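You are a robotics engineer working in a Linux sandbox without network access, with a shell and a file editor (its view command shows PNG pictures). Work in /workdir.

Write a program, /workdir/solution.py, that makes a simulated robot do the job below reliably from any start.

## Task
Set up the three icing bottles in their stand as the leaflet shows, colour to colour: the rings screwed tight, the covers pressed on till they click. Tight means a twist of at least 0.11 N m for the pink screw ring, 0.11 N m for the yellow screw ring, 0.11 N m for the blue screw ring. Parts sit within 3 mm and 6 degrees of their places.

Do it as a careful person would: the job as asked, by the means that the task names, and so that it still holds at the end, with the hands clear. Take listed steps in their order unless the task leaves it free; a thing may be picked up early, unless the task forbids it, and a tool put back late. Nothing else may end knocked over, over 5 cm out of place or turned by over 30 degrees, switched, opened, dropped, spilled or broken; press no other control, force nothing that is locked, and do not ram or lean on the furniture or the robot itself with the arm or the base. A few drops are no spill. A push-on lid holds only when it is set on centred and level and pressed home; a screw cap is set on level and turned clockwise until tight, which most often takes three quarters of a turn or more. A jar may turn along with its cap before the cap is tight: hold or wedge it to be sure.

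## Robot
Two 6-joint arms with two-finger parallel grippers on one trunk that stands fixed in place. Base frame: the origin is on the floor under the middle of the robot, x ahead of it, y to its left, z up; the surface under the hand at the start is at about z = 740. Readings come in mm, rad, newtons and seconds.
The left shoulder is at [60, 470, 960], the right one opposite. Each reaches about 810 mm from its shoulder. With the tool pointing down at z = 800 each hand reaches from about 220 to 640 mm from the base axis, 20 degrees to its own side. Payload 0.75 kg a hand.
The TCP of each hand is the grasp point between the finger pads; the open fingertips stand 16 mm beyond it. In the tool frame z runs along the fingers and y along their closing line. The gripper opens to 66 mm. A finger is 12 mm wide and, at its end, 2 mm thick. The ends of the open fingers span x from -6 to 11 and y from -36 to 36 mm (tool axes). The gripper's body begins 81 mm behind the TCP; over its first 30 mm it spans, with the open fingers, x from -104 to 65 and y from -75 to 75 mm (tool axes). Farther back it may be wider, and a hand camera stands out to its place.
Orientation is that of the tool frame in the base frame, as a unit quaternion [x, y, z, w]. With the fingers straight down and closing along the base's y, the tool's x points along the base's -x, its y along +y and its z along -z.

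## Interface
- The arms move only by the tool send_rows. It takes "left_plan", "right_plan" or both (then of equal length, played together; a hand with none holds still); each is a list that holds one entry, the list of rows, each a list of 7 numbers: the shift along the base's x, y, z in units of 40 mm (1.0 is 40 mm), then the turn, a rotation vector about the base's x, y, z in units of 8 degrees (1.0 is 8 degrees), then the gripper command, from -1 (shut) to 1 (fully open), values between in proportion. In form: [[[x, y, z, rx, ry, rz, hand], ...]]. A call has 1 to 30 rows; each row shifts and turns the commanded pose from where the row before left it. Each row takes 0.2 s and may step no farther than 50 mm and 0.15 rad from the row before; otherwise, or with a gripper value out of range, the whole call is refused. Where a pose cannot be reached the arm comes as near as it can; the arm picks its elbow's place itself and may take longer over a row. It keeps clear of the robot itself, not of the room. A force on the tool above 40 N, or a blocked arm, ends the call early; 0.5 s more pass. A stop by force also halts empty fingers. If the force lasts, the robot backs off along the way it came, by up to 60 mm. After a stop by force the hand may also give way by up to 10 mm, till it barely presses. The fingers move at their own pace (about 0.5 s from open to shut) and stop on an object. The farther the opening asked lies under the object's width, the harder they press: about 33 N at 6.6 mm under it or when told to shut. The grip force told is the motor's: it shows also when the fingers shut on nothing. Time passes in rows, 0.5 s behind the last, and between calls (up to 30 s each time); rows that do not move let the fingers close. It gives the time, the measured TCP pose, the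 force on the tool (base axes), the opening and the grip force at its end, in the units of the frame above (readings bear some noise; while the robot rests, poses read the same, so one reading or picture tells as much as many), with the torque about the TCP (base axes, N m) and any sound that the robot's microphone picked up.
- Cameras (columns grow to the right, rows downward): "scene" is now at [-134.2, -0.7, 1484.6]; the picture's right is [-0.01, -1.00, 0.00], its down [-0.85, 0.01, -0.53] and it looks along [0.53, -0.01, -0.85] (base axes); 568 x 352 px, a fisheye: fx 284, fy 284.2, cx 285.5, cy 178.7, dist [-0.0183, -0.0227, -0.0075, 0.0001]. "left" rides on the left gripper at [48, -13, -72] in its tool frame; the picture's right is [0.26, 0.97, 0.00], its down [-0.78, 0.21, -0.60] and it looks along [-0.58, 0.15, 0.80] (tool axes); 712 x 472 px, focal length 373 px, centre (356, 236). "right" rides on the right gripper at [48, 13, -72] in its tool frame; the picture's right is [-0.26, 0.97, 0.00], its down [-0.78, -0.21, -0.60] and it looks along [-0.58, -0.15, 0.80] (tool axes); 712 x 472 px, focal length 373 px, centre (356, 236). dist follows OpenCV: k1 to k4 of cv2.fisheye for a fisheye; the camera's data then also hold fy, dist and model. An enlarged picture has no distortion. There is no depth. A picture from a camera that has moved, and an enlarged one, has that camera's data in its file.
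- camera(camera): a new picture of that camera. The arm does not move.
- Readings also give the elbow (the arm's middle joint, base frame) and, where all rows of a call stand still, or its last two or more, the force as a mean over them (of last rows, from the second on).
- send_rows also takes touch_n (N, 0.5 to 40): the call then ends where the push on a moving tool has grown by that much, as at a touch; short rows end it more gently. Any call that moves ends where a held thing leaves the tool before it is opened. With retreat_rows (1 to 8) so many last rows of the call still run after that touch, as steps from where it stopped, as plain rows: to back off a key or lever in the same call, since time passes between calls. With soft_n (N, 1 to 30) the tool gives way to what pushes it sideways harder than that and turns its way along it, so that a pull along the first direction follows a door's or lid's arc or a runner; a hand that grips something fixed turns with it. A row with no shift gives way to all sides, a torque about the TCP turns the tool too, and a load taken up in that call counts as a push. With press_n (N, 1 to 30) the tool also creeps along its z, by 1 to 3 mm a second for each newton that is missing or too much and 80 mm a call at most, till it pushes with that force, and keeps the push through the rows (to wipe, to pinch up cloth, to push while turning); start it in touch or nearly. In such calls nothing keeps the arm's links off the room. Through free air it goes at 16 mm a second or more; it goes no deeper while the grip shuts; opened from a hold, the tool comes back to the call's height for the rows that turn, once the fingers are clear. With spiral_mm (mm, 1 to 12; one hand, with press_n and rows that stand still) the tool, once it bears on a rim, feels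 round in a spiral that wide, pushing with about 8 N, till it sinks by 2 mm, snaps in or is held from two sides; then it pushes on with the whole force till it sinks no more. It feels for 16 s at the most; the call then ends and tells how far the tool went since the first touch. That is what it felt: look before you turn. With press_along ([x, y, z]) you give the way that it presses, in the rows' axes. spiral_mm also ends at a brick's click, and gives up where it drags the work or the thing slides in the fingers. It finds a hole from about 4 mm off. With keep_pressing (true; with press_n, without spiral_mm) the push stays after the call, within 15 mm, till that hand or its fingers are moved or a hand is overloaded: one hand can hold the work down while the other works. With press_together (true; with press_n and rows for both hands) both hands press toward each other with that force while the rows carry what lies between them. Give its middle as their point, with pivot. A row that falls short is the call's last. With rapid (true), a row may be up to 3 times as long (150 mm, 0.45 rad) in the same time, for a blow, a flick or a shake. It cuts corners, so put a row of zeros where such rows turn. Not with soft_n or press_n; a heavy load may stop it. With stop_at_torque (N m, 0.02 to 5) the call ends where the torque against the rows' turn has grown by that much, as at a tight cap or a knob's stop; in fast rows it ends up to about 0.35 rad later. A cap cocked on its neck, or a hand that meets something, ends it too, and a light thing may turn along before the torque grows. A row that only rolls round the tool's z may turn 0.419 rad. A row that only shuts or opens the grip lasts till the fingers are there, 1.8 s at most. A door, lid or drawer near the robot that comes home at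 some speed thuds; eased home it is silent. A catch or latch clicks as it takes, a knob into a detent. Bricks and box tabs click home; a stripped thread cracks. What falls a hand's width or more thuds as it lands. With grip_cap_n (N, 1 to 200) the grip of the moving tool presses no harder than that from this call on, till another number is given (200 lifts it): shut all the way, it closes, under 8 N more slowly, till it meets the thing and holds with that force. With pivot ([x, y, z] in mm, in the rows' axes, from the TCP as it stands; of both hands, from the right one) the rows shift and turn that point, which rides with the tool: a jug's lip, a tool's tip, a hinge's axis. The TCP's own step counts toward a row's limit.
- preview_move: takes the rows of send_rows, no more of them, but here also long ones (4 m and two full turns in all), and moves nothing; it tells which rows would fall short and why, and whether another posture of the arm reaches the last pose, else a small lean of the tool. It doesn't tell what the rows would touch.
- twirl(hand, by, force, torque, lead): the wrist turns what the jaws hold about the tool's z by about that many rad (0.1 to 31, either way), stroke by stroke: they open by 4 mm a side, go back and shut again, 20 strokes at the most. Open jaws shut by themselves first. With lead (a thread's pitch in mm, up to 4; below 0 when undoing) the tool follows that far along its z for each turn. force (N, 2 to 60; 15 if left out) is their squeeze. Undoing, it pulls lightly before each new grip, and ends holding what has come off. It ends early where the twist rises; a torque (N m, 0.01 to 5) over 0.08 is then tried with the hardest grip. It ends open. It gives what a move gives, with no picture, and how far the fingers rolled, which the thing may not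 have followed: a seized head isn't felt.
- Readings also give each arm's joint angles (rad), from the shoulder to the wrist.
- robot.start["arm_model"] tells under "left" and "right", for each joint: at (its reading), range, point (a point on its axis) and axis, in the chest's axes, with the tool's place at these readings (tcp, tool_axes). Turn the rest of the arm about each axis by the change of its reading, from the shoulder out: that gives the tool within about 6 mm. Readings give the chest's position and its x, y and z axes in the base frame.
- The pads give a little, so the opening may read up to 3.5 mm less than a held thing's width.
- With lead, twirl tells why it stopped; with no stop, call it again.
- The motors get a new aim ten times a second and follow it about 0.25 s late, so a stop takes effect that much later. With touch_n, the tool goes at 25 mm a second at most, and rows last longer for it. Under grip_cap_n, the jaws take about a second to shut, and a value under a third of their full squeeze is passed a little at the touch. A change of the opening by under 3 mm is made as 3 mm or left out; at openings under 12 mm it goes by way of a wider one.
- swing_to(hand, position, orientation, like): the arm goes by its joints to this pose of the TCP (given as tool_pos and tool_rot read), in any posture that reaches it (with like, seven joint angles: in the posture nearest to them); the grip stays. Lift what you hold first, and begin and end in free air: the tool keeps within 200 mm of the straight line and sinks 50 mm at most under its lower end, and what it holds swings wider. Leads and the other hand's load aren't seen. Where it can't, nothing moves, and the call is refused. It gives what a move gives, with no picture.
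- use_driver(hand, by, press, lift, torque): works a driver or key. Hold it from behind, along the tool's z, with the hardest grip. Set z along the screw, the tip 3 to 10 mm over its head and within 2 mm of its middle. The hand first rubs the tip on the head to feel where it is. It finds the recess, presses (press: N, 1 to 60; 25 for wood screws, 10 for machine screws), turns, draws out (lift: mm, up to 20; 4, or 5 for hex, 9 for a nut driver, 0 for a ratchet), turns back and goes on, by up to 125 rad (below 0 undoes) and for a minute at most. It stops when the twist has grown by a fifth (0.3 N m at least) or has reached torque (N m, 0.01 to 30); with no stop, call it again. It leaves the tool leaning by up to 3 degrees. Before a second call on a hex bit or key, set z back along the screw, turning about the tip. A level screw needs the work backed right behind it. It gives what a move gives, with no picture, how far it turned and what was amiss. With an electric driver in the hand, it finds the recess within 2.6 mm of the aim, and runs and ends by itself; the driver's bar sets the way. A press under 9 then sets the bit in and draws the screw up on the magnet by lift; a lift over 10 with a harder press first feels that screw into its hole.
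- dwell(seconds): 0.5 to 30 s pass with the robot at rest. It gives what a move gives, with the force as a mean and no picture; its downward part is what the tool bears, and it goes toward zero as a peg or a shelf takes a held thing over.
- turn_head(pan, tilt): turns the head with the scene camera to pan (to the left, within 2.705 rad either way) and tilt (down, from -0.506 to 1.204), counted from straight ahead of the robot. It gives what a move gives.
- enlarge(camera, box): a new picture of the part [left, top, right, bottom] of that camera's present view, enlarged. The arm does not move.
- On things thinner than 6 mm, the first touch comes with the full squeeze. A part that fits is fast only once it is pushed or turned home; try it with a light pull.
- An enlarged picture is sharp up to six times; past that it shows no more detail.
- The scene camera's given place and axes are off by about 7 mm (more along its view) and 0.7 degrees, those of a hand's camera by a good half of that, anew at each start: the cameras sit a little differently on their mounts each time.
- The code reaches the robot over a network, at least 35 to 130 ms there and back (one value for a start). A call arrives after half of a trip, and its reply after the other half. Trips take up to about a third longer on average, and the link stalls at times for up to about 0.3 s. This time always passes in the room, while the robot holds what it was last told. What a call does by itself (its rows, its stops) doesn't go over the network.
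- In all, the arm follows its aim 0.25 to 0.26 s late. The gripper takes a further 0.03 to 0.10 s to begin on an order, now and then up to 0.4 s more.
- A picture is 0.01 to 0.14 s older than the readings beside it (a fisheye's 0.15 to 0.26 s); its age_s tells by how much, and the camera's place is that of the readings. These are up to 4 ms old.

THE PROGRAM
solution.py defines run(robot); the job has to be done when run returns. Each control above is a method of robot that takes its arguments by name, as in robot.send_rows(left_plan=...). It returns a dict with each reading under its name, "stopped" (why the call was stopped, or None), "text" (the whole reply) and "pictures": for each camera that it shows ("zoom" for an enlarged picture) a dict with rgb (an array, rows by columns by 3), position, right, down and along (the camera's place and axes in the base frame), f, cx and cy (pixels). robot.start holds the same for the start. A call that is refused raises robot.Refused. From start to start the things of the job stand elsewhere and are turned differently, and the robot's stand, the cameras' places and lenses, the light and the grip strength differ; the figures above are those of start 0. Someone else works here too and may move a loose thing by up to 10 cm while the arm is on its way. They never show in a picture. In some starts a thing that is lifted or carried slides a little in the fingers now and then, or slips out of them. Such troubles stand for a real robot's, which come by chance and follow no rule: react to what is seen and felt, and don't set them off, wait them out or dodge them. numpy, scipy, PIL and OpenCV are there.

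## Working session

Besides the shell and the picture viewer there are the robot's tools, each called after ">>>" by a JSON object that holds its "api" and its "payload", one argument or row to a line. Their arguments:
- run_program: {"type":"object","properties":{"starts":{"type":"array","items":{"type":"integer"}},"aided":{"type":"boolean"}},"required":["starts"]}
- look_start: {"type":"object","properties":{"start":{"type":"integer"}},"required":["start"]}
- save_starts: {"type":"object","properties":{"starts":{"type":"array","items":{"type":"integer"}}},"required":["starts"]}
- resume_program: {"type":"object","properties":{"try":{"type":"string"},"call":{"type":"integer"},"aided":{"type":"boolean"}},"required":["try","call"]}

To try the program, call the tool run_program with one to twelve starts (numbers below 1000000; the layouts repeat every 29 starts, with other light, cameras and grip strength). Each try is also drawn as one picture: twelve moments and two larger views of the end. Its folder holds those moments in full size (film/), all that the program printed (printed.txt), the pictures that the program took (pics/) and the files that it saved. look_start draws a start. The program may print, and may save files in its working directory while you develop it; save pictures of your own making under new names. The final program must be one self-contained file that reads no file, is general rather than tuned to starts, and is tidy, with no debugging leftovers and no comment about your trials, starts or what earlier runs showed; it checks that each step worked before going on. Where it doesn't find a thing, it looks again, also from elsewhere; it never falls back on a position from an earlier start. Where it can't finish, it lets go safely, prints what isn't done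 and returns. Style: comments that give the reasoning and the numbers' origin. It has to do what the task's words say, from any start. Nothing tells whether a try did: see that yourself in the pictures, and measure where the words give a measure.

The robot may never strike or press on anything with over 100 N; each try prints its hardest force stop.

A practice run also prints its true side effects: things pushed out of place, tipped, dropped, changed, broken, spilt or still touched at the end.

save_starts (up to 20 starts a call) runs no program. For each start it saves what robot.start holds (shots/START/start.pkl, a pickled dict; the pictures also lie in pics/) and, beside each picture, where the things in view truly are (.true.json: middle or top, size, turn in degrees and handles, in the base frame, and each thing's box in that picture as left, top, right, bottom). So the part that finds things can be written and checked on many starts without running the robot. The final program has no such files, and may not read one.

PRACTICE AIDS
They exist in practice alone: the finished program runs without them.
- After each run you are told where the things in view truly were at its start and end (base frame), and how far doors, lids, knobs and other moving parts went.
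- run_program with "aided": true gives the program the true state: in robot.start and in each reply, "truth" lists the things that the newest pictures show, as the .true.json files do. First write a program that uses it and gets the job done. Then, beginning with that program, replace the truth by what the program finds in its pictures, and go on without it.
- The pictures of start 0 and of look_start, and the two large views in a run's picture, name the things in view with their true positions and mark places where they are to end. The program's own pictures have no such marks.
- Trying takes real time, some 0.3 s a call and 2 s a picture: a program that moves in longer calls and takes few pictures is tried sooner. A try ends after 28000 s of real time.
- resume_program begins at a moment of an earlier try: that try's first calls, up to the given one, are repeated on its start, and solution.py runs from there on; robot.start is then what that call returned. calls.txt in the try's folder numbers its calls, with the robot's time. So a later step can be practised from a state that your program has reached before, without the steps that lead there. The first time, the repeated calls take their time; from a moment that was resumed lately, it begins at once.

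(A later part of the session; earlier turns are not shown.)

>>> {"api": "run_program", "payload": {
  "starts": [31,30,27,4],
  "aided": true
}}

```text
start 31: the program ran to its end; ended at 612 s after 380 calls; force stops 0; side effects: none; picture: runs/033_start31/film.png
truly, at the start (base frame, mm): bottle stand middle [511.0, 111.0, 760.0], turned -95.0 degrees; pink icing bottle middle [640.0, 412.0, 795.0], turned -93.0 degrees; white coupler middle [529.0, 488.0, 759.0], turned -93.0 degrees; silver nozzle middle [473.0, -243.0, 771.0], turned -90.0 degrees; yellow icing bottle middle [637.0, 343.0, 795.0], turned -93.0 degrees; gold nozzle middle [473.0, -103.0, 771.0], turned -90.0 degrees; blue icing bottle middle [644.0, 482.0, 795.0], turned -93.0 degrees; black nozzle middle [473.0, -173.0, 771.0], turned -90.0 degrees; pink screw ring middle [548.0, -103.0, 767.0], turned 90.0 degrees; pink nozzle cover middle [623.0, -173.0, 772.0], turned 90.0 degrees; yellow screw ring middle [548.0, -173.0, 767.0], turned 90.0 degrees; yellow nozzle cover middle [623.0, -243.0, 772.0], turned 90.0 degrees; blue screw ring middle [548.0, -243.0, 767.0], turned 90.0 degrees; blue nozzle cover middle [623.0, -103.0, 772.0], turned 90.0 degrees; nozzle board middle [548.0, -173.0, 747.0], turned -90.0 degrees
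truly, at the end (base frame, mm): bottle stand middle [337.0, 166.0, 760.0], turned -90.0 degrees; pink icing bottle middle [640.0, 412.0, 795.0], turned -93.0 degrees; silver nozzle middle [473.0, -243.0, 771.0], turned -90.0 degrees; yellow icing bottle middle [337.0, 166.0, 795.0], turned -90.0 degrees; blue icing bottle middle [338.0, 86.0, 795.0], turned -179.0 degrees; black nozzle middle [473.0, -173.0, 771.0], turned -90.0 degrees; pink screw ring middle [548.0, -103.0, 767.0], turned 90.0 degrees; pink nozzle cover middle [623.0, -173.0, 772.0], turned 90.0 degrees; yellow screw ring middle [548.0, -173.0, 767.0], turned 90.0 degrees; yellow nozzle cover middle [623.0, -243.0, 772.0], turned 90.0 degrees; blue screw ring middle [548.0, -243.0, 767.0], turned 90.0 degrees; blue nozzle cover middle [623.0, -103.0, 772.0], turned 90.0 degrees; red tea towel middle [567.0, 646.0, 763.0], its own corners [[450.0, 716.0, 775.0], [475.0, 564.0, 793.0], [669.0, 574.0, 779.0], [686.0, 711.0, 756.0]], 21% lying open; blue washing tub middle [568.0, 642.0, 772.0], turned -90.0 degrees; bottle board middle [585.0, 415.0, 747.0], turned -93.0 degrees; teal t-shirt middle [629.0, -505.0, 775.0], its own corners (two of the hem, then the upper outer ends) [[710.0, -510.0, 742.0], [634.0, -528.0, 741.0], [613.0, -407.0, 741.0], [690.0, -578.0, 743.0]], the middle of its top edge [537.0, -453.0, 742.0], 17% lying open
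missing 26 ['blue cover', 'yellow ring', 'pink bottle', 'coupler', 'coupler', 'coupler', 'silver nozzle', 'black nozzle', 'stand']
missing 74 ['blue cover', 'yellow ring', 'pink bottle', 'coupler', 'coupler', 'silver nozzle', 'black nozzle']
missing 129 ['blue cover', 'yellow ring', 'pink bottle', 'coupler', 'coupler', 'silver nozzle', 'black nozzle']
T: 201 the pink bottle is not to be found
missing 214 ['blue cover', 'yellow ring', 'pink bottle', 'coupler', 'coupler', 'silver nozzle', 'black nozzle']
T: 236 the pink bottle is not to be found
missing 249 ['blue cover', 'yellow ring', 'pink bottle', 'coupler', 'coupler', 'silver nozzle', 'black nozzle']
T: 271 the pink bottle is not to be found
missing 284 ['blue cover', 'yellow ring', 'pink bottle', 'coupler', 'coupler', 'silver nozzle', 'black nozzle']
T: 306 the pink bottle is not to be found
missing 319 ['blue cover', 'yellow ring', 'pink bottle', 'coupler', 'coupler', 'silver nozzle', 'black nozzle']
T: 341 the pink bottle is not to be found
missing 354 ['blue cover', 'yellow ring', 'pink bottle', 'coupler', 'coupler', 'silver nozzle', 'black nozzle']
T: 376 the pink bottle is not to be found
Stopped: the pink bottle is not to be found.
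Not done: pink bottle in its pocket, coupler on the pink bottle, coupler on the yellow bottle, coupler on the blue bottle, stand handed over, stand slid to the right arm, silver nozzle on the pink bottle, gold nozzle on the yellow bottle, black nozzle on the blue bottle, pink ring screwed tight, yellow ring screwed tight, blue ring screwed tight, pink cover clicked on, yellow cover clicked on, blue cover clicked on, stand handed back, stand slid back to its place.
380

start 30: the program ran to its end; ended at 285 s after 172 calls; force stops 0; side effects: none; picture: runs/033_start30/film.png
truly, at the start (base frame, mm): bottle stand middle [523.0, 115.0, 760.0], turned -92.0 degrees; pink icing bottle middle [630.0, 423.0, 795.0], turned -83.0 degrees; white coupler middle [507.0, 478.0, 759.0], turned -83.0 degrees; silver nozzle middle [473.0, -243.0, 771.0], turned -90.0 degrees; yellow icing bottle middle [639.0, 354.0, 795.0], turned -83.0 degrees; gold nozzle middle [473.0, -103.0, 771.0], turned -90.0 degrees; blue icing bottle middle [621.0, 492.0, 795.0], turned -83.0 degrees; black nozzle middle [473.0, -173.0, 771.0], turned -90.0 degrees; pink screw ring middle [548.0, -103.0, 767.0], turned 90.0 degrees; pink nozzle cover middle [623.0, -173.0, 772.0], turned 90.0 degrees; yellow screw ring middle [548.0, -173.0, 767.0], turned 90.0 degrees; yellow nozzle cover middle [623.0, -243.0, 772.0], turned 90.0 degrees; blue screw ring middle [548.0, -243.0, 767.0], turned 90.0 degrees; blue nozzle cover middle [623.0, -103.0, 772.0], turned 90.0 degrees; nozzle board middle [548.0, -173.0, 747.0], turned -90.0 degrees
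truly, at the end (base frame, mm): bottle stand middle [523.0, 115.0, 760.0], turned -92.0 degrees; pink icing bottle middle [630.0, 423.0, 795.0], turned -83.0 degrees; silver nozzle middle [473.0, -243.0, 771.0], turned -90.0 degrees; yellow icing bottle middle [639.0, 354.0, 795.0], turned -83.0 degrees; gold nozzle middle [473.0, -103.0, 771.0], turned -90.0 degrees; blue icing bottle middle [621.0, 492.0, 795.0], turned -83.0 degrees; black nozzle middle [473.0, -173.0, 771.0], turned -90.0 degrees; pink screw ring middle [548.0, -103.0, 767.0], turned 90.0 degrees; pink nozzle cover middle [623.0, -173.0, 772.0], turned 90.0 degrees; yellow screw ring middle [548.0, -173.0, 767.0], turned 90.0 degrees; yellow nozzle cover middle [623.0, -243.0, 772.0], turned 90.0 degrees; blue screw ring middle [548.0, -243.0, 767.0], turned 90.0 degrees; blue nozzle cover middle [623.0, -103.0, 772.0], turned 90.0 degrees; bottle board middle [575.0, 416.0, 747.0], turned -83.0 degrees; red tea towel middle [567.0, 646.0, 763.0], its own corners [[450.0, 716.0, 775.0], [475.0, 564.0, 793.0], [669.0, 574.0, 779.0], [686.0, 711.0, 756.0]], 21% lying open; blue washing tub middle [568.0, 642.0, 772.0], turned -90.0 degrees
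missing 26 ['blue cover', 'yellow ring', 'pink bottle', 'coupler', 'coupler', 'coupler', 'silver nozzle', 'black nozzle', 'stand']
T: 56 the stand is not to be found
missing 82 ['blue cover', 'yellow ring', 'pink bottle', 'coupler', 'coupler', 'coupler', 'silver nozzle', 'black nozzle', 'stand']
T: 112 the stand is not to be found
missing 138 ['blue cover', 'yellow ring', 'pink bottle', 'coupler', 'coupler', 'coupler', 'silver nozzle', 'black nozzle', 'stand']
T: 168 the stand is not to be found
Stopped: the stand is not to be found.
Not done: yellow bottle in its pocket, stand slid to the left arm, blue bottle in its pocket, pink bottle in its pocket, coupler on the pink bottle, coupler on the yellow bottle, coupler on the blue bottle, stand handed over, stand slid to the right arm, silver nozzle on the pink bottle, gold nozzle on the yellow bottle, black nozzle on the blue bottle, pink ring screwed tight, yellow ring screwed tight, blue ring screwed tight, pink cover clicked on, yellow cover clicked on, blue cover clicked on, stand handed back, stand slid back to its place.
172

start 27: the program ran to its end; ended at 294 s after 178 calls; force stops 0; side effects: none; picture: runs/033_start27/film.png
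truly, at the start (base frame, mm): bottle stand middle [548.0, 156.0, 760.0], turned -79.0 degrees; pink icing bottle middle [605.0, 419.0, 795.0], turned -91.0 degrees; silver nozzle middle [473.0, -243.0, 771.0], turned -90.0 degrees; yellow icing bottle middle [604.0, 349.0, 795.0], turned -91.0 degrees; gold nozzle middle [473.0, -103.0, 771.0], turned -90.0 degrees; blue icing bottle middle [606.0, 489.0, 795.0], turned -91.0 degrees; white coupler middle [489.0, 350.0, 759.0], turned -91.0 degrees; black nozzle middle [473.0, -173.0, 771.0], turned -90.0 degrees; pink screw ring middle [548.0, -103.0, 767.0], turned 90.0 degrees; pink nozzle cover middle [623.0, -173.0, 772.0], turned 90.0 degrees; yellow screw ring middle [548.0, -173.0, 767.0], turned 90.0 degrees; yellow nozzle cover middle [623.0, -243.0, 772.0], turned 90.0 degrees; blue screw ring middle [548.0, -243.0, 767.0], turned 90.0 degrees; blue nozzle cover middle [623.0, -103.0, 772.0], turned 90.0 degrees; nozzle board middle [548.0, -173.0, 747.0], turned -90.0 degrees; teal t-shirt middle [629.0, -505.0, 775.0], its own corners (two of the hem, then the upper outer ends) [[710.0, -510.0, 742.0], [634.0, -528.0, 741.0], [613.0, -407.0, 741.0], [690.0, -578.0, 743.0]], the middle of its top edge [537.0, -453.0, 742.0], 17% lying open
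truly, at the end (base frame, mm): bottle stand middle [548.0, 156.0, 760.0], turned -79.0 degrees; pink icing bottle middle [605.0, 419.0, 795.0], turned -91.0 degrees; silver nozzle middle [473.0, -243.0, 771.0], turned -90.0 degrees; yellow icing bottle middle [604.0, 349.0, 795.0], turned -91.0 degrees; blue icing bottle middle [606.0, 489.0, 795.0], turned -91.0 degrees; black nozzle middle [473.0, -173.0, 771.0], turned -90.0 degrees; pink screw ring middle [548.0, -103.0, 767.0], turned 90.0 degrees; pink nozzle cover middle [623.0, -173.0, 772.0], turned 90.0 degrees; yellow screw ring middle [548.0, -173.0, 767.0], turned 90.0 degrees; yellow nozzle cover middle [623.0, -243.0, 772.0], turned 90.0 degrees; blue screw ring middle [548.0, -243.0, 767.0], turned 90.0 degrees; blue nozzle cover middle [623.0, -103.0, 772.0], turned 90.0 degrees; bottle board middle [550.0, 419.0, 747.0], turned -91.0 degrees; red tea towel middle [567.0, 646.0, 763.0], its own corners [[450.0, 716.0, 775.0], [475.0, 564.0, 793.0], [669.0, 574.0, 779.0], [686.0, 711.0, 756.0]], 21% lying open; blue washing tub middle [568.0, 642.0, 772.0], turned -90.0 degrees; teal t-shirt middle [629.0, -505.0, 775.0], its own corners (two of the hem, then the upper outer ends) [[710.0, -510.0, 742.0], [634.0, -528.0, 741.0], [613.0, -407.0, 741.0], [690.0, -578.0, 743.0]], the middle of its top edge [537.0, -453.0, 742.0], 17% lying open
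missing 26 ['blue cover', 'yellow ring', 'pink bottle', 'coupler', 'coupler', 'coupler', 'silver nozzle', 'black nozzle', 'stand']
T: 58 the stand is not to be found
missing 84 ['blue cover', 'yellow ring', 'pink bottle', 'coupler', 'coupler', 'coupler', 'silver nozzle', 'black nozzle', 'stand']
T: 116 the stand is not to be found
missing 142 ['blue cover', 'yellow ring', 'pink bottle', 'coupler', 'coupler', 'coupler', 'silver nozzle', 'black nozzle', 'stand']
T: 174 the stand is not to be found
Stopped: the stand is not to be found.
Not done: yellow bottle in its pocket, stand slid to the left arm, blue bottle in its pocket, pink bottle in its pocket, coupler on the pink bottle, coupler on the yellow bottle, coupler on the blue bottle, stand handed over, stand slid to the right arm, silver nozzle on the pink bottle, gold nozzle on the yellow bottle, black nozzle on the blue bottle, pink ring screwed tight, yellow ring screwed tight, blue ring screwed tight, pink cover clicked on, yellow cover clicked on, blue cover clicked on, stand handed back, stand slid back to its place.
178

start 4: the program ran to its end; ended at 311 s after 178 calls; force stops 0; side effects: none; picture: runs/033_start4/film.png
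truly, at the start (base frame, mm): bottle stand middle [537.0, 135.0, 760.0], turned -68.0 degrees; pink icing bottle middle [639.0, 416.0, 795.0], turned -88.0 degrees; silver nozzle middle [473.0, -243.0, 771.0], turned -90.0 degrees; yellow icing bottle middle [642.0, 346.0, 795.0], turned -88.0 degrees; gold nozzle middle [473.0, -103.0, 771.0], turned -90.0 degrees; blue icing bottle middle [636.0, 486.0, 795.0], turned -88.0 degrees; black nozzle middle [473.0, -173.0, 771.0], turned -90.0 degrees; pink screw ring middle [548.0, -103.0, 767.0], turned 90.0 degrees; pink nozzle cover middle [623.0, -173.0, 772.0], turned 90.0 degrees; yellow screw ring middle [548.0, -173.0, 767.0], turned 90.0 degrees; yellow nozzle cover middle [623.0, -243.0, 772.0], turned 90.0 degrees; blue screw ring middle [548.0, -243.0, 767.0], turned 90.0 degrees; blue nozzle cover middle [623.0, -103.0, 772.0], turned 90.0 degrees; nozzle board middle [548.0, -173.0, 747.0], turned -90.0 degrees; teal t-shirt middle [629.0, -505.0, 775.0], its own corners (two of the hem, then the upper outer ends) [[710.0, -510.0, 742.0], [634.0, -528.0, 741.0], [613.0, -407.0, 741.0], [690.0, -578.0, 743.0]], the middle of its top edge [537.0, -453.0, 742.0], 17% lying open
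truly, at the end (base frame, mm): bottle stand middle [537.0, 135.0, 760.0], turned -68.0 degrees; pink icing bottle middle [639.0, 416.0, 795.0], turned -88.0 degrees; silver nozzle middle [473.0, -243.0, 771.0], turned -90.0 degrees; yellow icing bottle middle [642.0, 346.0, 795.0], turned -88.0 degrees; blue icing bottle middle [636.0, 486.0, 795.0], turned -88.0 degrees; black nozzle middle [473.0, -173.0, 771.0], turned -90.0 degrees; pink screw ring middle [548.0, -103.0, 767.0], turned 90.0 degrees; pink nozzle cover middle [623.0, -173.0, 772.0], turned 90.0 degrees; yellow screw ring middle [548.0, -173.0, 767.0], turned 90.0 degrees; yellow nozzle cover middle [623.0, -243.0, 772.0], turned 90.0 degrees; blue screw ring middle [548.0, -243.0, 767.0], turned 90.0 degrees; blue nozzle cover middle [623.0, -103.0, 772.0], turned 90.0 degrees; red tea towel middle [567.0, 646.0, 763.0], its own corners [[450.0, 716.0, 775.0], [475.0, 564.0, 793.0], [669.0, 574.0, 779.0], [686.0, 711.0, 756.0]], 21% lying open; bottle board middle [584.0, 414.0, 747.0], turned -88.0 degrees; blue washing tub middle [568.0, 642.0, 772.0], turned -90.0 degrees; teal t-shirt middle [629.0, -505.0, 775.0], its own corners (two of the hem, then the upper outer ends) [[710.0, -510.0, 742.0], [634.0, -528.0, 741.0], [613.0, -407.0, 741.0], [690.0, -578.0, 743.0]], the middle of its top edge [537.0, -453.0, 742.0], 17% lying open
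missing 26 ['blue cover', 'yellow ring', 'pink bottle', 'coupler', 'coupler', 'coupler', 'silver nozzle', 'black nozzle', 'stand']
T: 58 the stand is not to be found
missing 84 ['blue cover', 'yellow ring', 'pink bottle', 'coupler', 'coupler', 'coupler', 'silver nozzle', 'black nozzle', 'stand']
T: 116 the stand is not to be found
missing 142 ['blue cover', 'yellow ring', 'pink bottle', 'coupler', 'coupler', 'coupler', 'silver nozzle', 'black nozzle', 'stand']
T: 174 the stand is not to be found
Stopped: the stand is not to be found.
Not done: yellow bottle in its pocket, stand slid to the left arm, blue bottle in its pocket, pink bottle in its pocket, coupler on the pink bottle, coupler on the yellow bottle, coupler on the blue bottle, stand handed over, stand slid to the right arm, silver nozzle on the pink bottle, gold nozzle on the yellow bottle, black nozzle on the blue bottle, pink ring screwed tight, yellow ring screwed tight, blue ring screwed tight, pink cover clicked on, yellow cover clicked on, blue cover clicked on, stand handed back, stand slid back to its place.
178
```

```bash
cd /workdir && ls && wc -l src/*.py && cat mk.sh && cat dev/t1.py && grep -h SEEK runs/033*/log.txt | head -40
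```

```text
__pycache__
dev
mk.sh
pics
runs
shots
solution.py
src
start0
tmp
  169 src/p1_geom.py
  232 src/p2_view.py
  175 src/p3_things.py
  378 src/p4_arm.py
  306 src/p5_world.py
  374 src/p6_hands.py
  198 src/p7_job.py
 1832 total
#!/bin/sh
# builds a development solution.py: sources + hooks + the given experiment files
cat src/p[0-9]*.py dev/dbg.py "$@" > solution.py && python3 -m py_compile solution.py
# blind scene camera for some things; stand moved behind the program's back
_disc=World.discover
def discover(self,camera,view,thing,*a):
    if camera is self.head and thing.name in('stand','silver nozzle','coupler','pink bottle','blue cover','yellow ring','black nozzle') and not(thing is self.stand and STRAY[0]): return
    _disc(self,camera,view,thing,*a)
    if camera is not self.head: log('SEEK',thing.name,a,None if thing.pose is None else thing.pose[:3,3]); truth(*tname(thing))
World.discover=discover
STRAY=[0]
_n2=Job.next_step
def next_step(self):
    name,hand=self.steps[0][:2]; mv={'coupler on the pink bottle':(30,-75,15),'yellow ring screwed tight':(-35,-35,-10),'pink cover clicked on':(12,10,3),'gold nozzle on the yellow bottle':(0,25,0)}.get(name)
    if mv:
        st=self.world.stand; old=st.pose; hand.slide_stand([stepped(old,np.r_[mv[0],mv[1],0,0,0,np.radians(mv[2])])]); st.pose=old; STRAY[0]=1; self.park(hand.arm); log('MOVED',mv)
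    _n2(self)
Job.next_step=next_step
[34 46s] SEEK coupler (array([560., 510.]), 200) [490.16 421.71 747.  ]
[38 52s] SEEK stand (array([560., 510.]), 200) None
[40 55s] SEEK stand (array([560., 340.]), 200) None
[42 59s] SEEK stand (array([380., 510.]), 200) None
[44 63s] SEEK stand (array([380., 340.]), 200) None
[46 68s] SEEK stand (array([560., 170.]), 200) None
[48 71s] SEEK stand (array([380., 170.]), 200) None
[50 76s] SEEK stand (array([560.,   0.]), 200) None
[52 78s] SEEK stand (array([380.,   0.]), 200) None
[54 83s] SEEK stand (array([ 560., -170.]), 200) None
[56 86s] SEEK stand (array([ 380., -170.]), 200) None
[58 90s] SEEK stand (array([ 380., -340.]), 200) None
[92 143s] SEEK coupler (array([560., 510.]), 200) [490.04 421.84 747.  ]
[96 149s] SEEK stand (array([560., 510.]), 200) None
[98 152s] SEEK stand (array([560., 340.]), 200) None
[100 157s] SEEK stand (array([380., 510.]), 200) None
[102 160s] SEEK stand (array([380., 340.]), 200) None
[104 165s] SEEK stand (array([560., 170.]), 200) None
[106 169s] SEEK stand (array([380., 170.]), 200) None
[108 173s] SEEK stand (array([560.,   0.]), 200) None
[110 176s] SEEK stand (array([380.,   0.]), 200) None
[112 180s] SEEK stand (array([ 560., -170.]), 200) None
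[114 184s] SEEK stand (array([ 380., -170.]), 200) None
[116 188s] SEEK stand (array([ 380., -340.]), 200) None
[150 241s] SEEK coupler (array([560., 510.]), 200) [490.43 491.38 747.  ]
[154 246s] SEEK stand (array([560., 510.]), 200) None
[156 250s] SEEK stand (array([560., 340.]), 200) None
[158 254s] SEEK stand (array([380., 510.]), 200) None
[160 258s] SEEK stand (array([380., 340.]), 200) None
[162 262s] SEEK stand (array([560., 170.]), 200) None
[164 266s] SEEK stand (array([380., 170.]), 200) None
[166 270s] SEEK stand (array([560.,   0.]), 200) None
[168 273s] SEEK stand (array([380.,   0.]), 200) None
[170 278s] SEEK stand (array([ 560., -170.]), 200) None
[172 281s] SEEK stand (array([ 380., -170.]), 200) None
[174 285s] SEEK stand (array([ 380., -340.]), 200) None
[34 46s] SEEK coupler (array([560., 510.]), 200) [509.14 405.22 747.  ]
[38 53s] SEEK stand (array([560., 510.]), 200) None
[40 56s] SEEK stand (array([560., 340.]), 200) None
[42 60s] SEEK stand (array([380., 510.]), 200) None
```

```bash
cd /workdir && cat src/p1*.py src/p2*.py src/p3*.py
```

```text
import itertools

import cv2
import numpy as np
from scipy.spatial.transform import Rotation

UP = np.array([0.0, 0.0, 1.0])
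TABLE = 740.0       # mm, the height of the table as the task gives it


# ---------------------------------------------------------------- frames
# A pose is a 4 x 4 matrix in mm. A "step" is six numbers: a shift, then a
# rotation vector about the pose's own origin.

def frame(rotation=None, position=(0, 0, 0)):
    pose = np.eye(4)
    pose[:3, :3] = np.eye(3) if rotation is None else rotation
    pose[:3, 3] = position
    return pose


def turn(vector):
    return cv2.Rodrigues(np.asarray(vector, float))[0]


def turn_vector(rotation):
    return Rotation.from_matrix(rotation).as_rotvec()


def upright(position, yaw=0.0):
    return frame(turn(UP * yaw), position)


def yaw_of(pose):
    return np.arctan2(pose[1, 0], pose[0, 0])


def lean_of(pose):
    return np.arccos(np.clip(pose[2, 2], -1, 1))


def wrap(angle, period=2 * np.pi):
    return (angle + period / 2) % period - period / 2


def inverse(pose):
    return frame(pose[:3, :3].T, -pose[:3, :3].T @ pose[:3, 3])


def apply(pose, points):
    return np.asarray(points, float) @ pose[:3, :3].T + pose[:3, 3]


def stepped(pose, step):
    return frame(turn(step[3:]) @ pose[:3, :3], pose[:3, 3] + step[:3])


def shifted(pose, shift):
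    return frame(pose[:3, :3], pose[:3, 3] + shift)


def step_between(start, end):
    return np.r_[end[:3, 3] - start[:3, 3], turn_vector(end[:3, :3] @ start[:3, :3].T)]


def carry(origin, point):
    """The matrix that restates a step about the origin as a step about the point."""
    matrix = np.eye(6)
    matrix[:3, 3:] = np.cross(np.eye(3), np.asarray(point) - origin).T
    return matrix


def both(rotation):
    """The matrix that turns both halves of a step."""
    return np.kron(np.eye(2), rotation)


def variances(spread):
    return np.diag(np.square(np.asarray(spread, float)))


def unit(vectors):
    return vectors / np.maximum(np.linalg.norm(vectors, axis=-1, keepdims=True), 1e-9)


# ---------------------------------------------------------------- shapes

class Shape:
    """A solid stacked from level sections, and the lines that it shows.

    A level is (z, radius) for a circle, or (z, radius, half_x, half_y) for a
    rectangle grown by that radius. `creases` numbers the levels whose rim
    shows even inside the outline; `marks` are further lines on level faces,
    each (x, y, *level).
    """
    CORNERS = 48

    def __init__(self, levels, creases=(), marks=(), spacing=1.5):
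        self.levels = np.array([tuple(level) + (0,) * (4 - len(level)) for level in levels], float)
        self.height = self.levels[-1, 0]
        self.radius = np.max(self.levels[:, 1] + np.hypot(self.levels[:, 2], self.levels[:, 3]))
        self.mesh = np.array([self.section(*level) for level in self.levels])
        ahead = np.roll(self.mesh, -1, axis=1)
        walls = unit(np.cross(ahead[:-1] - self.mesh[:-1] + ahead[1:] - self.mesh[1:],
                              self.mesh[1:] - self.mesh[:-1] + ahead[1:] - ahead[:-1]))
        flat = np.tile(UP, (self.CORNERS, 1))
        faces = np.concatenate([[-flat], walls, [flat]])
        edges = []      # start, end, the normals of the two faces that meet there, always shown
        for i, ring in enumerate(self.mesh):
            convex = np.all(faces[i + 1][:, 2] >= faces[i][:, 2] - 1e-6)
            if convex or i in creases:
                edges.append((ring, ahead[i], faces[i], faces[i + 1], i in creases))
        for i, wall in enumerate(walls):
            edges.append((self.mesh[i], self.mesh[i + 1], wall, np.roll(wall, 1, axis=0), False))
        for x, y, *level in marks:
            ring = self.section(*level) + (x, y, 0)
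            edges.append((ring, np.roll(ring, -1, axis=0), flat, flat, True))
        rows = []
        for starts, ends, first, second, shown in edges:
            for a, b, n1, n2 in zip(starts, ends, first, second):
                length = np.linalg.norm(b - a)
                count = max(1, round(length / spacing))
                for k in range(count if length > 0.3 else 0):
                    rows.append(np.r_[a + (b - a) * (k + 0.5) / count, (b - a) / length, n1, n2,
                                      shown, length / count])
        rows = np.array(rows)
        self.points, self.tangents, self.first, self.second = np.split(rows[:, :12], 4, axis=1)
        self.shown, self.lengths = rows[:, 12] > 0, rows[:, 13]
        self.marked = np.all(self.first == self.second, axis=1) & self.shown

    def section(self, z, radius, half_x=0.0, half_y=0.0):
        angle = (np.arange(self.CORNERS) + 0.5) * 2 * np.pi / self.CORNERS
        cos, sin = np.cos(angle), np.sin(angle)
        return np.c_[half_x * np.sign(cos) + radius * cos, half_y * np.sign(sin) + radius * sin,
                     np.full(self.CORNERS, z)]

    def distance(self, points):
        """About how far outside the solid each point (own frame) lies; below zero inside."""
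        z = points[..., 2]
        radius, half_x, half_y = (np.interp(z, self.levels[:, 0], self.levels[:, k]) for k in (1, 2, 3))
        x, y = np.abs(points[..., 0]) - half_x, np.abs(points[..., 1]) - half_y
        out = np.hypot(np.maximum(x, 0), np.maximum(y, 0)) + np.minimum(np.maximum(x, y), 0) - radius
        return np.maximum(out, np.maximum(-z, z - self.height))

    def lines_seen_from(self, eye):
        """The samples on the outline and on open creases, for an eye in the own frame."""
        sight = eye - self.points
        first = np.einsum('ij,ij->i', sight, self.first) > 0
        second = np.einsum('ij,ij->i', sight, self.second) > 0
        index = np.flatnonzero((first != second) | (self.shown & first))
        reach = np.geomspace(0.6, self.height + self.radius, 24)
        rays = self.points[index, None] + unit(sight[index])[:, None] * reach[:, None]
        rays[..., 2] += 1.5 * self.marked[index, None]      # a mark may lie a little sunk
        return index[self.distance(rays).min(axis=1) > -0.12]

    def face_seen_from(self, eye):
        """Points on the side that faces an eye (own frame), well inside the outline."""
        if self.height < self.radius / 2:       # a flat thing shows its top
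            rim = self.points[(self.points[:, 2] > self.height - 0.01) & ~self.marked]
            return rim[::1 + len(rim) // 40] * (0.88, 0.88, 1)
        towards = np.arctan2(eye[1], eye[0])
        points = []
        for z in np.linspace(0.15, 0.8, 5) * self.height:
            ring = self.section(z, *(np.interp(z, self.levels[:, 0], self.levels[:, k]) for k in (1, 2, 3)))
            for aside in (-0.6, 0, 0.6):
                way = np.array([np.cos(towards + aside), np.sin(towards + aside), 0])
                points.append(UP * z + 0.85 * np.max(ring @ way) * way)
        return np.array(points)



# ---------------------------------------------------------------- pictures

def given_eye(picture):
    """The camera's pose as the robot tells it: x right, y down, z along the view."""
    axes = np.array([picture['right'], picture['down'], picture['along']]).T
    return frame(Rotation.from_matrix(axes).as_matrix(), picture['position'])


def stitched(zooms, f):
    """Enlargements from one standpoint, joined into one picture of focal length f."""
    axes = given_eye(zooms[0])[:3, :3]
    warps, corners = [], []
    for zoom in zooms:
        lens = np.array([[zoom['f'], 0, zoom['cx'] - 0.5], [0, zoom['f'], zoom['cy'] - 0.5], [0, 0, 1]])
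        warps.append(np.diag([f, f, 1.0]) @ axes.T @ given_eye(zoom)[:3, :3] @ np.linalg.inv(lens))
        box = np.array([[0, 0], [1, 0], [0, 1], [1, 1.0]]) * zoom['rgb'].shape[1::-1]
        corners.extend(cv2.perspectiveTransform(box[None], warps[-1])[0])
    left, top = np.floor(np.min(corners, axis=0))
    width, height = (np.max(corners, axis=0) - (left, top)).astype(int)
    rgb = np.full((height, width, 3), np.median(zooms[0]['rgb']), np.uint8)
    for zoom, warp in zip(zooms, warps):
        cv2.warpPerspective(zoom['rgb'], np.array([[1, 0, -left], [0, 1, -top], [0, 0, 1]]) @ warp,
                            (width, height), rgb, cv2.INTER_LINEAR, cv2.BORDER_TRANSPARENT)
    return dict(zooms[0], rgb=rgb, f=f, cx=0.5 - left, cy=0.5 - top)


def sampled(image, pixels):
    """The image's values at pixels of any array shape."""
    flat = pixels.reshape(-1, 2).astype(np.float32)
    block = np.pad(flat, ((0, -len(flat) % 1024), (0, 0))).reshape(-1, 1024, 2)
    values = cv2.remap(image, block, None, cv2.INTER_LINEAR).reshape((-1,) + image.shape[2:])
    return values[:len(flat)].reshape(pixels.shape[:-1] + image.shape[2:])


class Fit:
    """A shape matched to a picture."""

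    def __init__(self, pose, support, length, information):
        self.pose = pose
        self.support = support          # share of the visible lines that lie on an edge
        self.length = length            # mm of line in view
        self.information = information  # inverse covariance of a step, from the picture alone


class View:
    """One undistorted picture, with the pose of its camera and its colour edges."""

    def __init__(self, picture, eye, grey=None):
        self.rgb = np.ascontiguousarray(picture['rgb'])
        self.size = np.array(self.rgb.shape[1::-1])
        self.f = picture['f']
        self.centre = np.array([picture['cx'], picture['cy']]) - 0.5
        self.eye = eye
        self.grey = grey                                      # how the bare table looks
        self.free = np.ones(self.rgb.shape[:2], np.uint8)     # 0 where fingers hide the view
        # Taken relative to its surroundings, an edge counts the same in any
        # light and colour cast. Changes of colour weigh more than changes of
        # brightness, which shadows also make.
        opponent = np.array([[0.33, 0.33, 0.33], [1.2, -1.2, 0], [0.5, 0.5, -1]], np.float32)
        self.smooth = cv2.GaussianBlur(self.rgb.astype(np.float32), (0, 0), 0.9)
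        surroundings = cv2.blur(self.smooth, (25, 25)) + 0.35 * float(np.median(self.rgb[::3, ::3]))
        self.slopes = [cv2.transform(cv2.Scharr(self.smooth, cv2.CV_32F, dx, 1 - dx, scale=1 / 32) / surroundings,
                                     opponent) for dx in (1, 0)]
        self.grain = max(float(np.median(np.linalg.norm(self.slopes[0][::3, ::3], axis=2))), 0.002)
        self.edge_maps = {}

    def project(self, points):
        local = apply(inverse(self.eye), points)
        return self.centre + self.f * local[..., :2] / np.maximum(local[..., 2:], 1.0)

    def scale_at(self, point):
        """Pixels per mm."""
        return self.f / max(apply(inverse(self.eye), point)[2], 30.0)

    def at_height(self, point, z):
        """The point at this height that shows in the same place."""
        sight = point - self.eye[:3, 3]
        return point + sight * (z - point[2]) / sight[2]

    def is_open(self, pixels):
        """Which pixels lie in the picture and not on a finger."""
        inside = np.all((pixels > 2) & (pixels < self.size - 3), axis=-1)
        at = np.clip(np.rint(pixels), 0, self.size - 1).astype(int)
        return inside & (self.free[at[..., 1], at[..., 0]] > 0)

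    def sees(self, points, others=()):
        """Which points show in the picture, given other things as (shape, pose)."""
        eye = self.eye[:3, 3]
        seen = self.is_open(self.project(points)) & ((points - eye) @ self.eye[:3, 2] > 20)
        for shape, pose in others:
            middle = apply(pose, UP * shape.height / 2)
            size = np.hypot(shape.radius, shape.height / 2) + 1
            ways = unit(eye - points)
            nearest = np.sum((middle - points) * ways, axis=1)
            close = seen & (np.linalg.norm(points + nearest[:, None] * ways - middle, axis=1) < size)
            if close.any():
                reach = np.maximum(nearest[close, None] + np.linspace(-size, size, 48), 1.0)
                rays = apply(inverse(pose), points[close, None] + ways[close, None] * reach[..., None])
                seen[close] = np.all(shape.distance(rays) > np.where(reach > 5, 0.8, -0.1), axis=1)
        return seen

    def lines(self, shape, pose, others=()):
        """The shape's visible line samples: points, pixels, normals in the picture, lengths."""
        index = shape.lines_seen_from(apply(inverse(pose), self.eye[:3, 3]))
        index = index[self.sees(apply(pose, shape.points[index]), others)]
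        points = apply(pose, shape.points[index])
        pixels = self.project(points)
        along = self.project(points + 0.05 * shape.tangents[index] @ pose[:3, :3].T) - pixels
        return points, pixels, unit(along)[:, ::-1] * (1, -1), shape.lengths[index]

    def face(self, shape, pose, others=()):
        points = apply(pose, shape.face_seen_from(apply(inverse(pose), self.eye[:3, 3])))
        return points[self.sees(points, others)]

    def gauge_grey(self):
        """Reads the table's colour off the strip that lies bare between the robot and the things."""
        strip = np.array(list(itertools.product(range(260, 390, 10), range(-300, 400, 20), [TABLE])))
        self.grey = np.median(sampled(self.smooth, self.project(strip[self.sees(strip)])), axis=0)
        return self.grey

    def likeness(self, paint, points):
        """How well the picture's colour at each point matches the paint, from 0 to 1."""
        logs = np.log((sampled(self.smooth, self.project(points)) + 3) / (self.grey + 3))
        colours = logs @ np.array([[1 / 3, 1 / 3, 1 / 3], [1, -1, 0], [0, 1, -1]]).T
        low, high = np.array(paint).T
        outside = np.maximum(np.maximum(low - colours, colours - high), 0) / (0.25, 0.05, 0.07)
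        return np.exp(-0.5 * np.sum(outside ** 2, axis=-1))

    def paint_share(self, paint, shape, pose, others=()):
        """How much of the side in view has this paint; a half if the side is hidden."""
        points = self.face(shape, pose, others)
        return self.likeness(paint, points).mean() if len(points) > 2 else 0.5

    def edge_strength(self, pixels, normals):
        """The colour slope across each line less half that along it, in units of the grain.

        `pixels` holds a row of trial places for each of the normals.
        """
        dx, dy = (sampled(slope, pixels) for slope in self.slopes)
        nx, ny = (normals[:, k, None, None].astype(np.float32) for k in (0, 1))
        across = np.linalg.norm(dx * nx + dy * ny, axis=2)
        along = np.linalg.norm(dx * ny - dy * nx, axis=2)
        return np.maximum(across - 0.5 * along, 0) / self.grain * self.is_open(pixels)

    def edge_near(self, pixels, reach):
        """How clear an edge lies within `reach` pixels of each place, from 0 to 1."""
        if reach not in self.edge_maps:
            square = sum(np.einsum('ijk,ijk->ij', slope, slope) for slope in self.slopes) / self.grain ** 2
            self.edge_maps[reach] = cv2.dilate(square / (square + 50), np.ones((2 * reach + 1,) * 2))
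        return sampled(self.edge_maps[reach], pixels)

    def nearest_edges(self, pixels, normals, width):
        """For each line sample: how far along its normal the edge lies, and how clear it is."""
        offsets = np.linspace(-2.5 * width, 2.5 * width, 31)
        strength = self.edge_strength(pixels[:, None] + normals[:, None] * offsets[:, None], normals)
        before, peak, after = strength[:, :-2], strength[:, 1:-1], strength[:, 2:]
        merit = ((peak >= before) & (peak > after)) * peak / (peak + 8) \
            * np.exp(-0.5 * (offsets[1:-1] / width) ** 2)
        row, best = np.arange(len(pixels)), merit.argmax(axis=1)
        before, peak, after = before[row, best], peak[row, best], after[row, best]
        fine = np.clip(0.5 * (after - before) / np.maximum(2 * peak - before - after, 1e-6), -1, 1)
        clear = peak ** 2 / (peak ** 2 + 9) * (merit[row, best] > 0)
        return offsets[best + 1] + fine * (offsets[1] - offsets[0]), clear

    def pixel_shift(self, points, normals, origin):
        """How far each sample moves along its normal for a step about the origin."""
        local = apply(inverse(self.eye), points)
        depth = local[:, 2:]
        pull = np.c_[normals, -np.sum(normals * local[:, :2], axis=1, keepdims=True) / depth] \
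            * self.f / depth @ self.eye[:3, :3].T
        return np.c_[pull, np.cross(points - origin, pull)]

    def candidates(self, shape, paint, pose, reach):
        """Level shifts of the pose, up to `reach` mm along x and y, with the paint inside and edges around.

        The best come first.
        """
        eye = apply(inverse(pose), self.eye[:3, 3])
        face = apply(pose, shape.face_seen_from(eye))
        outline = apply(pose, shape.points[shape.lines_seen_from(eye)])
        outline = outline[np.linspace(0, len(outline) - 1, 24).astype(int)]
        xs, ys = (np.arange(-r, r + 1, 3.0) for r in np.broadcast_to(reach, 2))
        shifts = np.stack(np.meshgrid(xs, ys, [0.0], indexing='ij'), axis=-1)[:, :, 0]
        middles = face[len(face) // 2] + shifts
        score = self.likeness(paint, middles) * self.is_open(self.project(middles))
        likely = score > 0.05
        places = shifts[likely][:, None]
        if not len(places):
            return []
        slack = int(np.ceil(1.5 * self.scale_at(pose[:3, 3])))
        score[~likely] = 0
        score[likely] = self.likeness(paint, face + places).mean(axis=1) \
            * self.edge_near(self.project(outline + places), slack).mean(axis=1)
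        peaks = (score >= cv2.dilate(score, np.ones((5, 5)))) & (score > 0.15)
        return [shifted(pose, shift) for shift in shifts[peaks][np.argsort(-score[peaks])]]

    def search(self, shape, pose, reach, axes=np.eye(3)[:2], others=()):
        """The pose, shifted up to `reach` mm along two axes, whose lines meet the most edges."""
        points, pixels, normals, lengths = self.lines(shape, pose, others)
        if len(points) < 10:
            return pose
        few = slice(None, None, 1 + len(points) // 130)
        pitch = 1.8 / self.scale_at(points.mean(axis=0))
        ticks = np.linspace(-reach, reach, min(2 * int(reach / pitch) + 3, 61))
        shifts = np.array(list(itertools.product(ticks, ticks))) @ axes
        strength = self.edge_strength(self.project(points[few, None] + shifts), normals[few])
        score = lengths[few] @ (strength ** 2 / (strength ** 2 + 16))
        score *= 1 - 0.1 * np.sum(shifts ** 2, axis=1) / reach ** 2
        return shifted(pose, shifts[score.argmax()])

    def fit(self, shape, pose, covariance, others=(), width=4.0):
        """Draws the shape's lines onto the nearest edges, by a step of about this covariance."""
        prior, stiffness = pose, np.linalg.inv(covariance)
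        for width in np.geomspace(width, 1.2, 8):
            points, pixels, normals, lengths = self.lines(shape, pose, others)
            if len(points) < 8:
                return Fit(pose, 0.0, 0.0, np.zeros((6, 6)))
            miss, clear = self.nearest_edges(pixels, normals, width)
            rows = self.pixel_shift(points, normals, pose[:3, 3])
            away = step_between(pose, prior)
            step = np.zeros(6)
            for _ in range(3):
                # Neighbouring samples err together: about 4 mm of line count
                # as one reading that is good to half a pixel.
                weight = lengths * clear / (1 + ((miss - rows @ step) / (0.6 * width)) ** 2) ** 2
                information = rows.T @ (rows * weight[:, None])
                step = np.linalg.solve(information + stiffness, rows.T @ (weight * miss) + stiffness @ away)
            pose = stepped(pose, step)
        support = lengths @ (clear * (np.abs(miss - rows @ step) < 1.5)) / lengths.sum()
        return Fit(pose, support, lengths.sum(), information)


# ---------------------------------------------------------------- the things of the job
# Sizes are in mm and were measured on enlarged pictures of the parts.


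BOARD = TABLE + 14      # the top of the two boards that the parts are laid out on
COLOURS = ('pink', 'yellow', 'blue')
NOZZLE_OF = {'pink': 'silver', 'yellow': 'gold', 'blue': 'black'}       # the leaflet's step 4
POCKET_X = {'pink': -80.0, 'yellow': 0.0, 'blue': 80.0}     # along the stand, as its dots show
POCKET_Z, DOT_Y = 14.0, -38.5
THREAD_TURNS, PITCH = 3, 3.0


def rounded_box(half_x, half_y, height, radius):
    x, y = half_x - radius, half_y - radius
    return [(0, 0.1, x, y), (0.3 * radius, 0.7 * radius, x, y), (radius, radius, x, y),
            (height - radius, radius, x, y), (height - 0.3 * radius, 0.7 * radius, x, y), (height, 0.1, x, y)]


def nozzle(at_28, tip, creases=()):
    return Shape([(0, 11.2), (1.3, 11.2), (1.31, 9.4), (11.8, 9.27), (28, at_28), (34, tip)], creases, spacing=1)


STAND = Shape(rounded_box(125, 54.8, 40, 2.6), spacing=3,
              marks=[(x, DOT_Y, 40.3, 8) for x in POCKET_X.values()]
              + [(x, 0, 39, 0.1, 18.9, 18.9) for x in POCKET_X.values()])
DOT = Shape([(0, 8), (0.3, 8)])
BOTTLE = Shape(rounded_box(18, 18, 64.3, 4.3) + [(64.31, 13.3), (68.3, 11.75), (80.5, 11.75), (82, 11.2)],
               creases=[9], marks=[(0, 0, 81, 7.9)], spacing=2)
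COUPLER = Shape([(0, 7.2), (10, 7.7), (10.01, 11.57), (13, 11.57), (13.01, 7.6), (19, 7.5), (24, 6.22)],
                creases=[3], marks=[(0, 0, 24, 4.87)], spacing=1)
NOZZLES = {'silver': nozzle(3.75, 2.1, creases=[2]), 'gold': nozzle(5.9, 3.7), 'black': nozzle(7.2, 5.5)}
RING = Shape([(0, 16.45), (3, 16.8), (16.45, 16.8), (19, 15.9), (19.01, 12.2), (24, 12.2), (25.55, 11.2)],
             marks=[(0, 0, 25.55, 9.95)])
COVER = Shape([(0, 14.85), (30.6, 14.9), (35.05, 13.03)], creases=[2])

# A paint is a box of colours relative to the bare table, in natural logarithms:
# brightness, red over green, green over blue. Lit and shaded sides both fit in.
PLASTIC = {'pink': ((-0.7, 0.3), (0.42, 0.7), (-0.28, -0.05)),
           'yellow': ((-1.1, 0.0), (0.1, 0.31), (1.0, 2.3)),
           'blue': ((-1.1, 0.0), (-0.75, -0.2), (-0.62, -0.35))}
PALE = {'pink': ((-0.7, 0.3), (0.26, 0.46), (-0.15, 0.03)),
        'yellow': ((-0.9, 0.3), (0.06, 0.22), (0.5, 0.8)),
        'blue': ((-0.9, 0.2), (-0.33, -0.11), (-0.28, -0.1))}
METAL = {'silver': ((-0.8, 0.1), (0.0, 0.24), (0.0, 0.33)),
         'gold': ((-1.5, -0.5), (0.2, 0.55), (1.0, 2.8)),
         'black': ((-3.0, -1.25), (-0.1, 0.4), (-0.1, 0.55))}
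WHITE = ((-0.4, 0.5), (-0.02, 0.11), (-0.02, 0.14))
WALNUT = ((-1.5, -0.4), (0.2, 0.45), (0.12, 0.45))
BEECH = ((-0.5, 0.1), (0.19, 0.3), (0.28, 0.42))


class Placed:
    """A pose that the belief may correct."""

    def __init__(self, pose=None):
        self.pose = pose

    def correct(self, step):
        if self.pose is not None:
            self.pose = stepped(self.pose, step)


class Thing(Placed):
    """A part of the set. Its pose is that of the middle of its underside.

    The pose is in the frame of the holder: the arm that grips it, the part
    that it has been set on, or None for a thing that stands loose.
    """

    def __init__(self, name, shape, paint, waist=None, level=BOARD):
        super().__init__()
        self.name, self.shape, self.paint = name, shape, paint
        self.waist = waist          # the height at which the fingers take it
        self.level = level          # the height of its underside as it is laid out
        self.round = not shape.levels[:, 2].any()
        self.holder = None
        self.missed_at = None       # where a hand has last come for it in vain

    def place(self):
        return self.pose if self.holder is None else self.holder.place() @ self.pose

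    def links(self, point):
        """How its own errors and those of its holders shift the point."""
        own = carry(self.place()[:3, 3], point)
        if self.holder is None:
            return [(self, own)]
        return [(self, own @ both(self.holder.place()[:3, :3]))] + self.holder.links(point)

    def is_located(self):
        return self.pose is not None and (not isinstance(self.holder, Thing) or self.holder.is_located())

    def root(self):
        """The lowest part of the stack that it belongs to."""
        return self.holder.root() if isinstance(self.holder, Thing) else self

    def lose(self):
        self.missed_at = self.place()[:3, 3]
        self.pose = self.holder = None

    def in_hand(self):
        return isinstance(self.holder, Arm)

    def middle(self):
        return apply(self.place(), UP * self.shape.height / 2)

    def top(self):
        return apply(self.place(), UP * self.shape.height)[2]

    def width(self):
        levels = self.shape.levels
        return 2 * np.interp(self.waist, levels[:, 0], levels[:, 1] + levels[:, 3])


class Seat:
    """Where a part belongs on another.

    `entry` is how far above the seat the two first have to fit. Below the
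    height `bite` the part is caught by its guide and will not fall off.
    """

    def __init__(self, base, position, entry=0.0, bite=0.0):
        self.base, self.pose, self.entry, self.bite = base, upright(position), entry, bite

    def place(self):
        return self.base.place() @ self.pose


class Belief:
    """How unsure the poses and the calibration are, and how their errors go together.

    This is a Kalman filter. Each member has six errors. A measurement is
    described by links: pairs of a member and the matrix that takes its errors
    to the measured step.
    """

    def __init__(self):
        self.slots = {}
        self.covariance = np.zeros((0, 0))

    def fade(self, member, keep, spread):
        """Keeps a share of what is known of the member and adds new doubt.

        The spread is six independent errors, or rows of steps of which each is one error.
        """
        if member not in self.slots:
            self.slots[member] = slice(len(self.covariance), len(self.covariance) + 6)
            self.covariance = np.pad(self.covariance, (0, 6))
        slot = self.slots[member]
        self.covariance[slot] *= keep
        self.covariance[:, slot] *= keep
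        self.covariance[slot, slot] += variances(spread) if np.ndim(spread) == 1 else np.transpose(spread) @ spread

    def rows(self, links):
        rows = np.zeros((6, len(self.covariance)))
        for member, matrix in links:
            rows[:, self.slots[member]] += matrix
        return rows

    def doubt(self, links):
        rows = self.rows(links)
        return rows @ self.covariance @ rows.T

    def weight(self, links, information):
        """The inverse covariance of a measured step; the information may be singular."""
        return information @ np.linalg.inv(np.eye(6) + self.doubt(links) @ information)

    def learn(self, links, miss, information):
        shared = self.covariance @ self.rows(links).T
        gain = shared @ self.weight(links, information)
        self.covariance -= gain @ shared.T
        self.covariance = (self.covariance + self.covariance.T) / 2
        for member, slot in self.slots.items():
            member.correct(gain[slot] @ miss)
```

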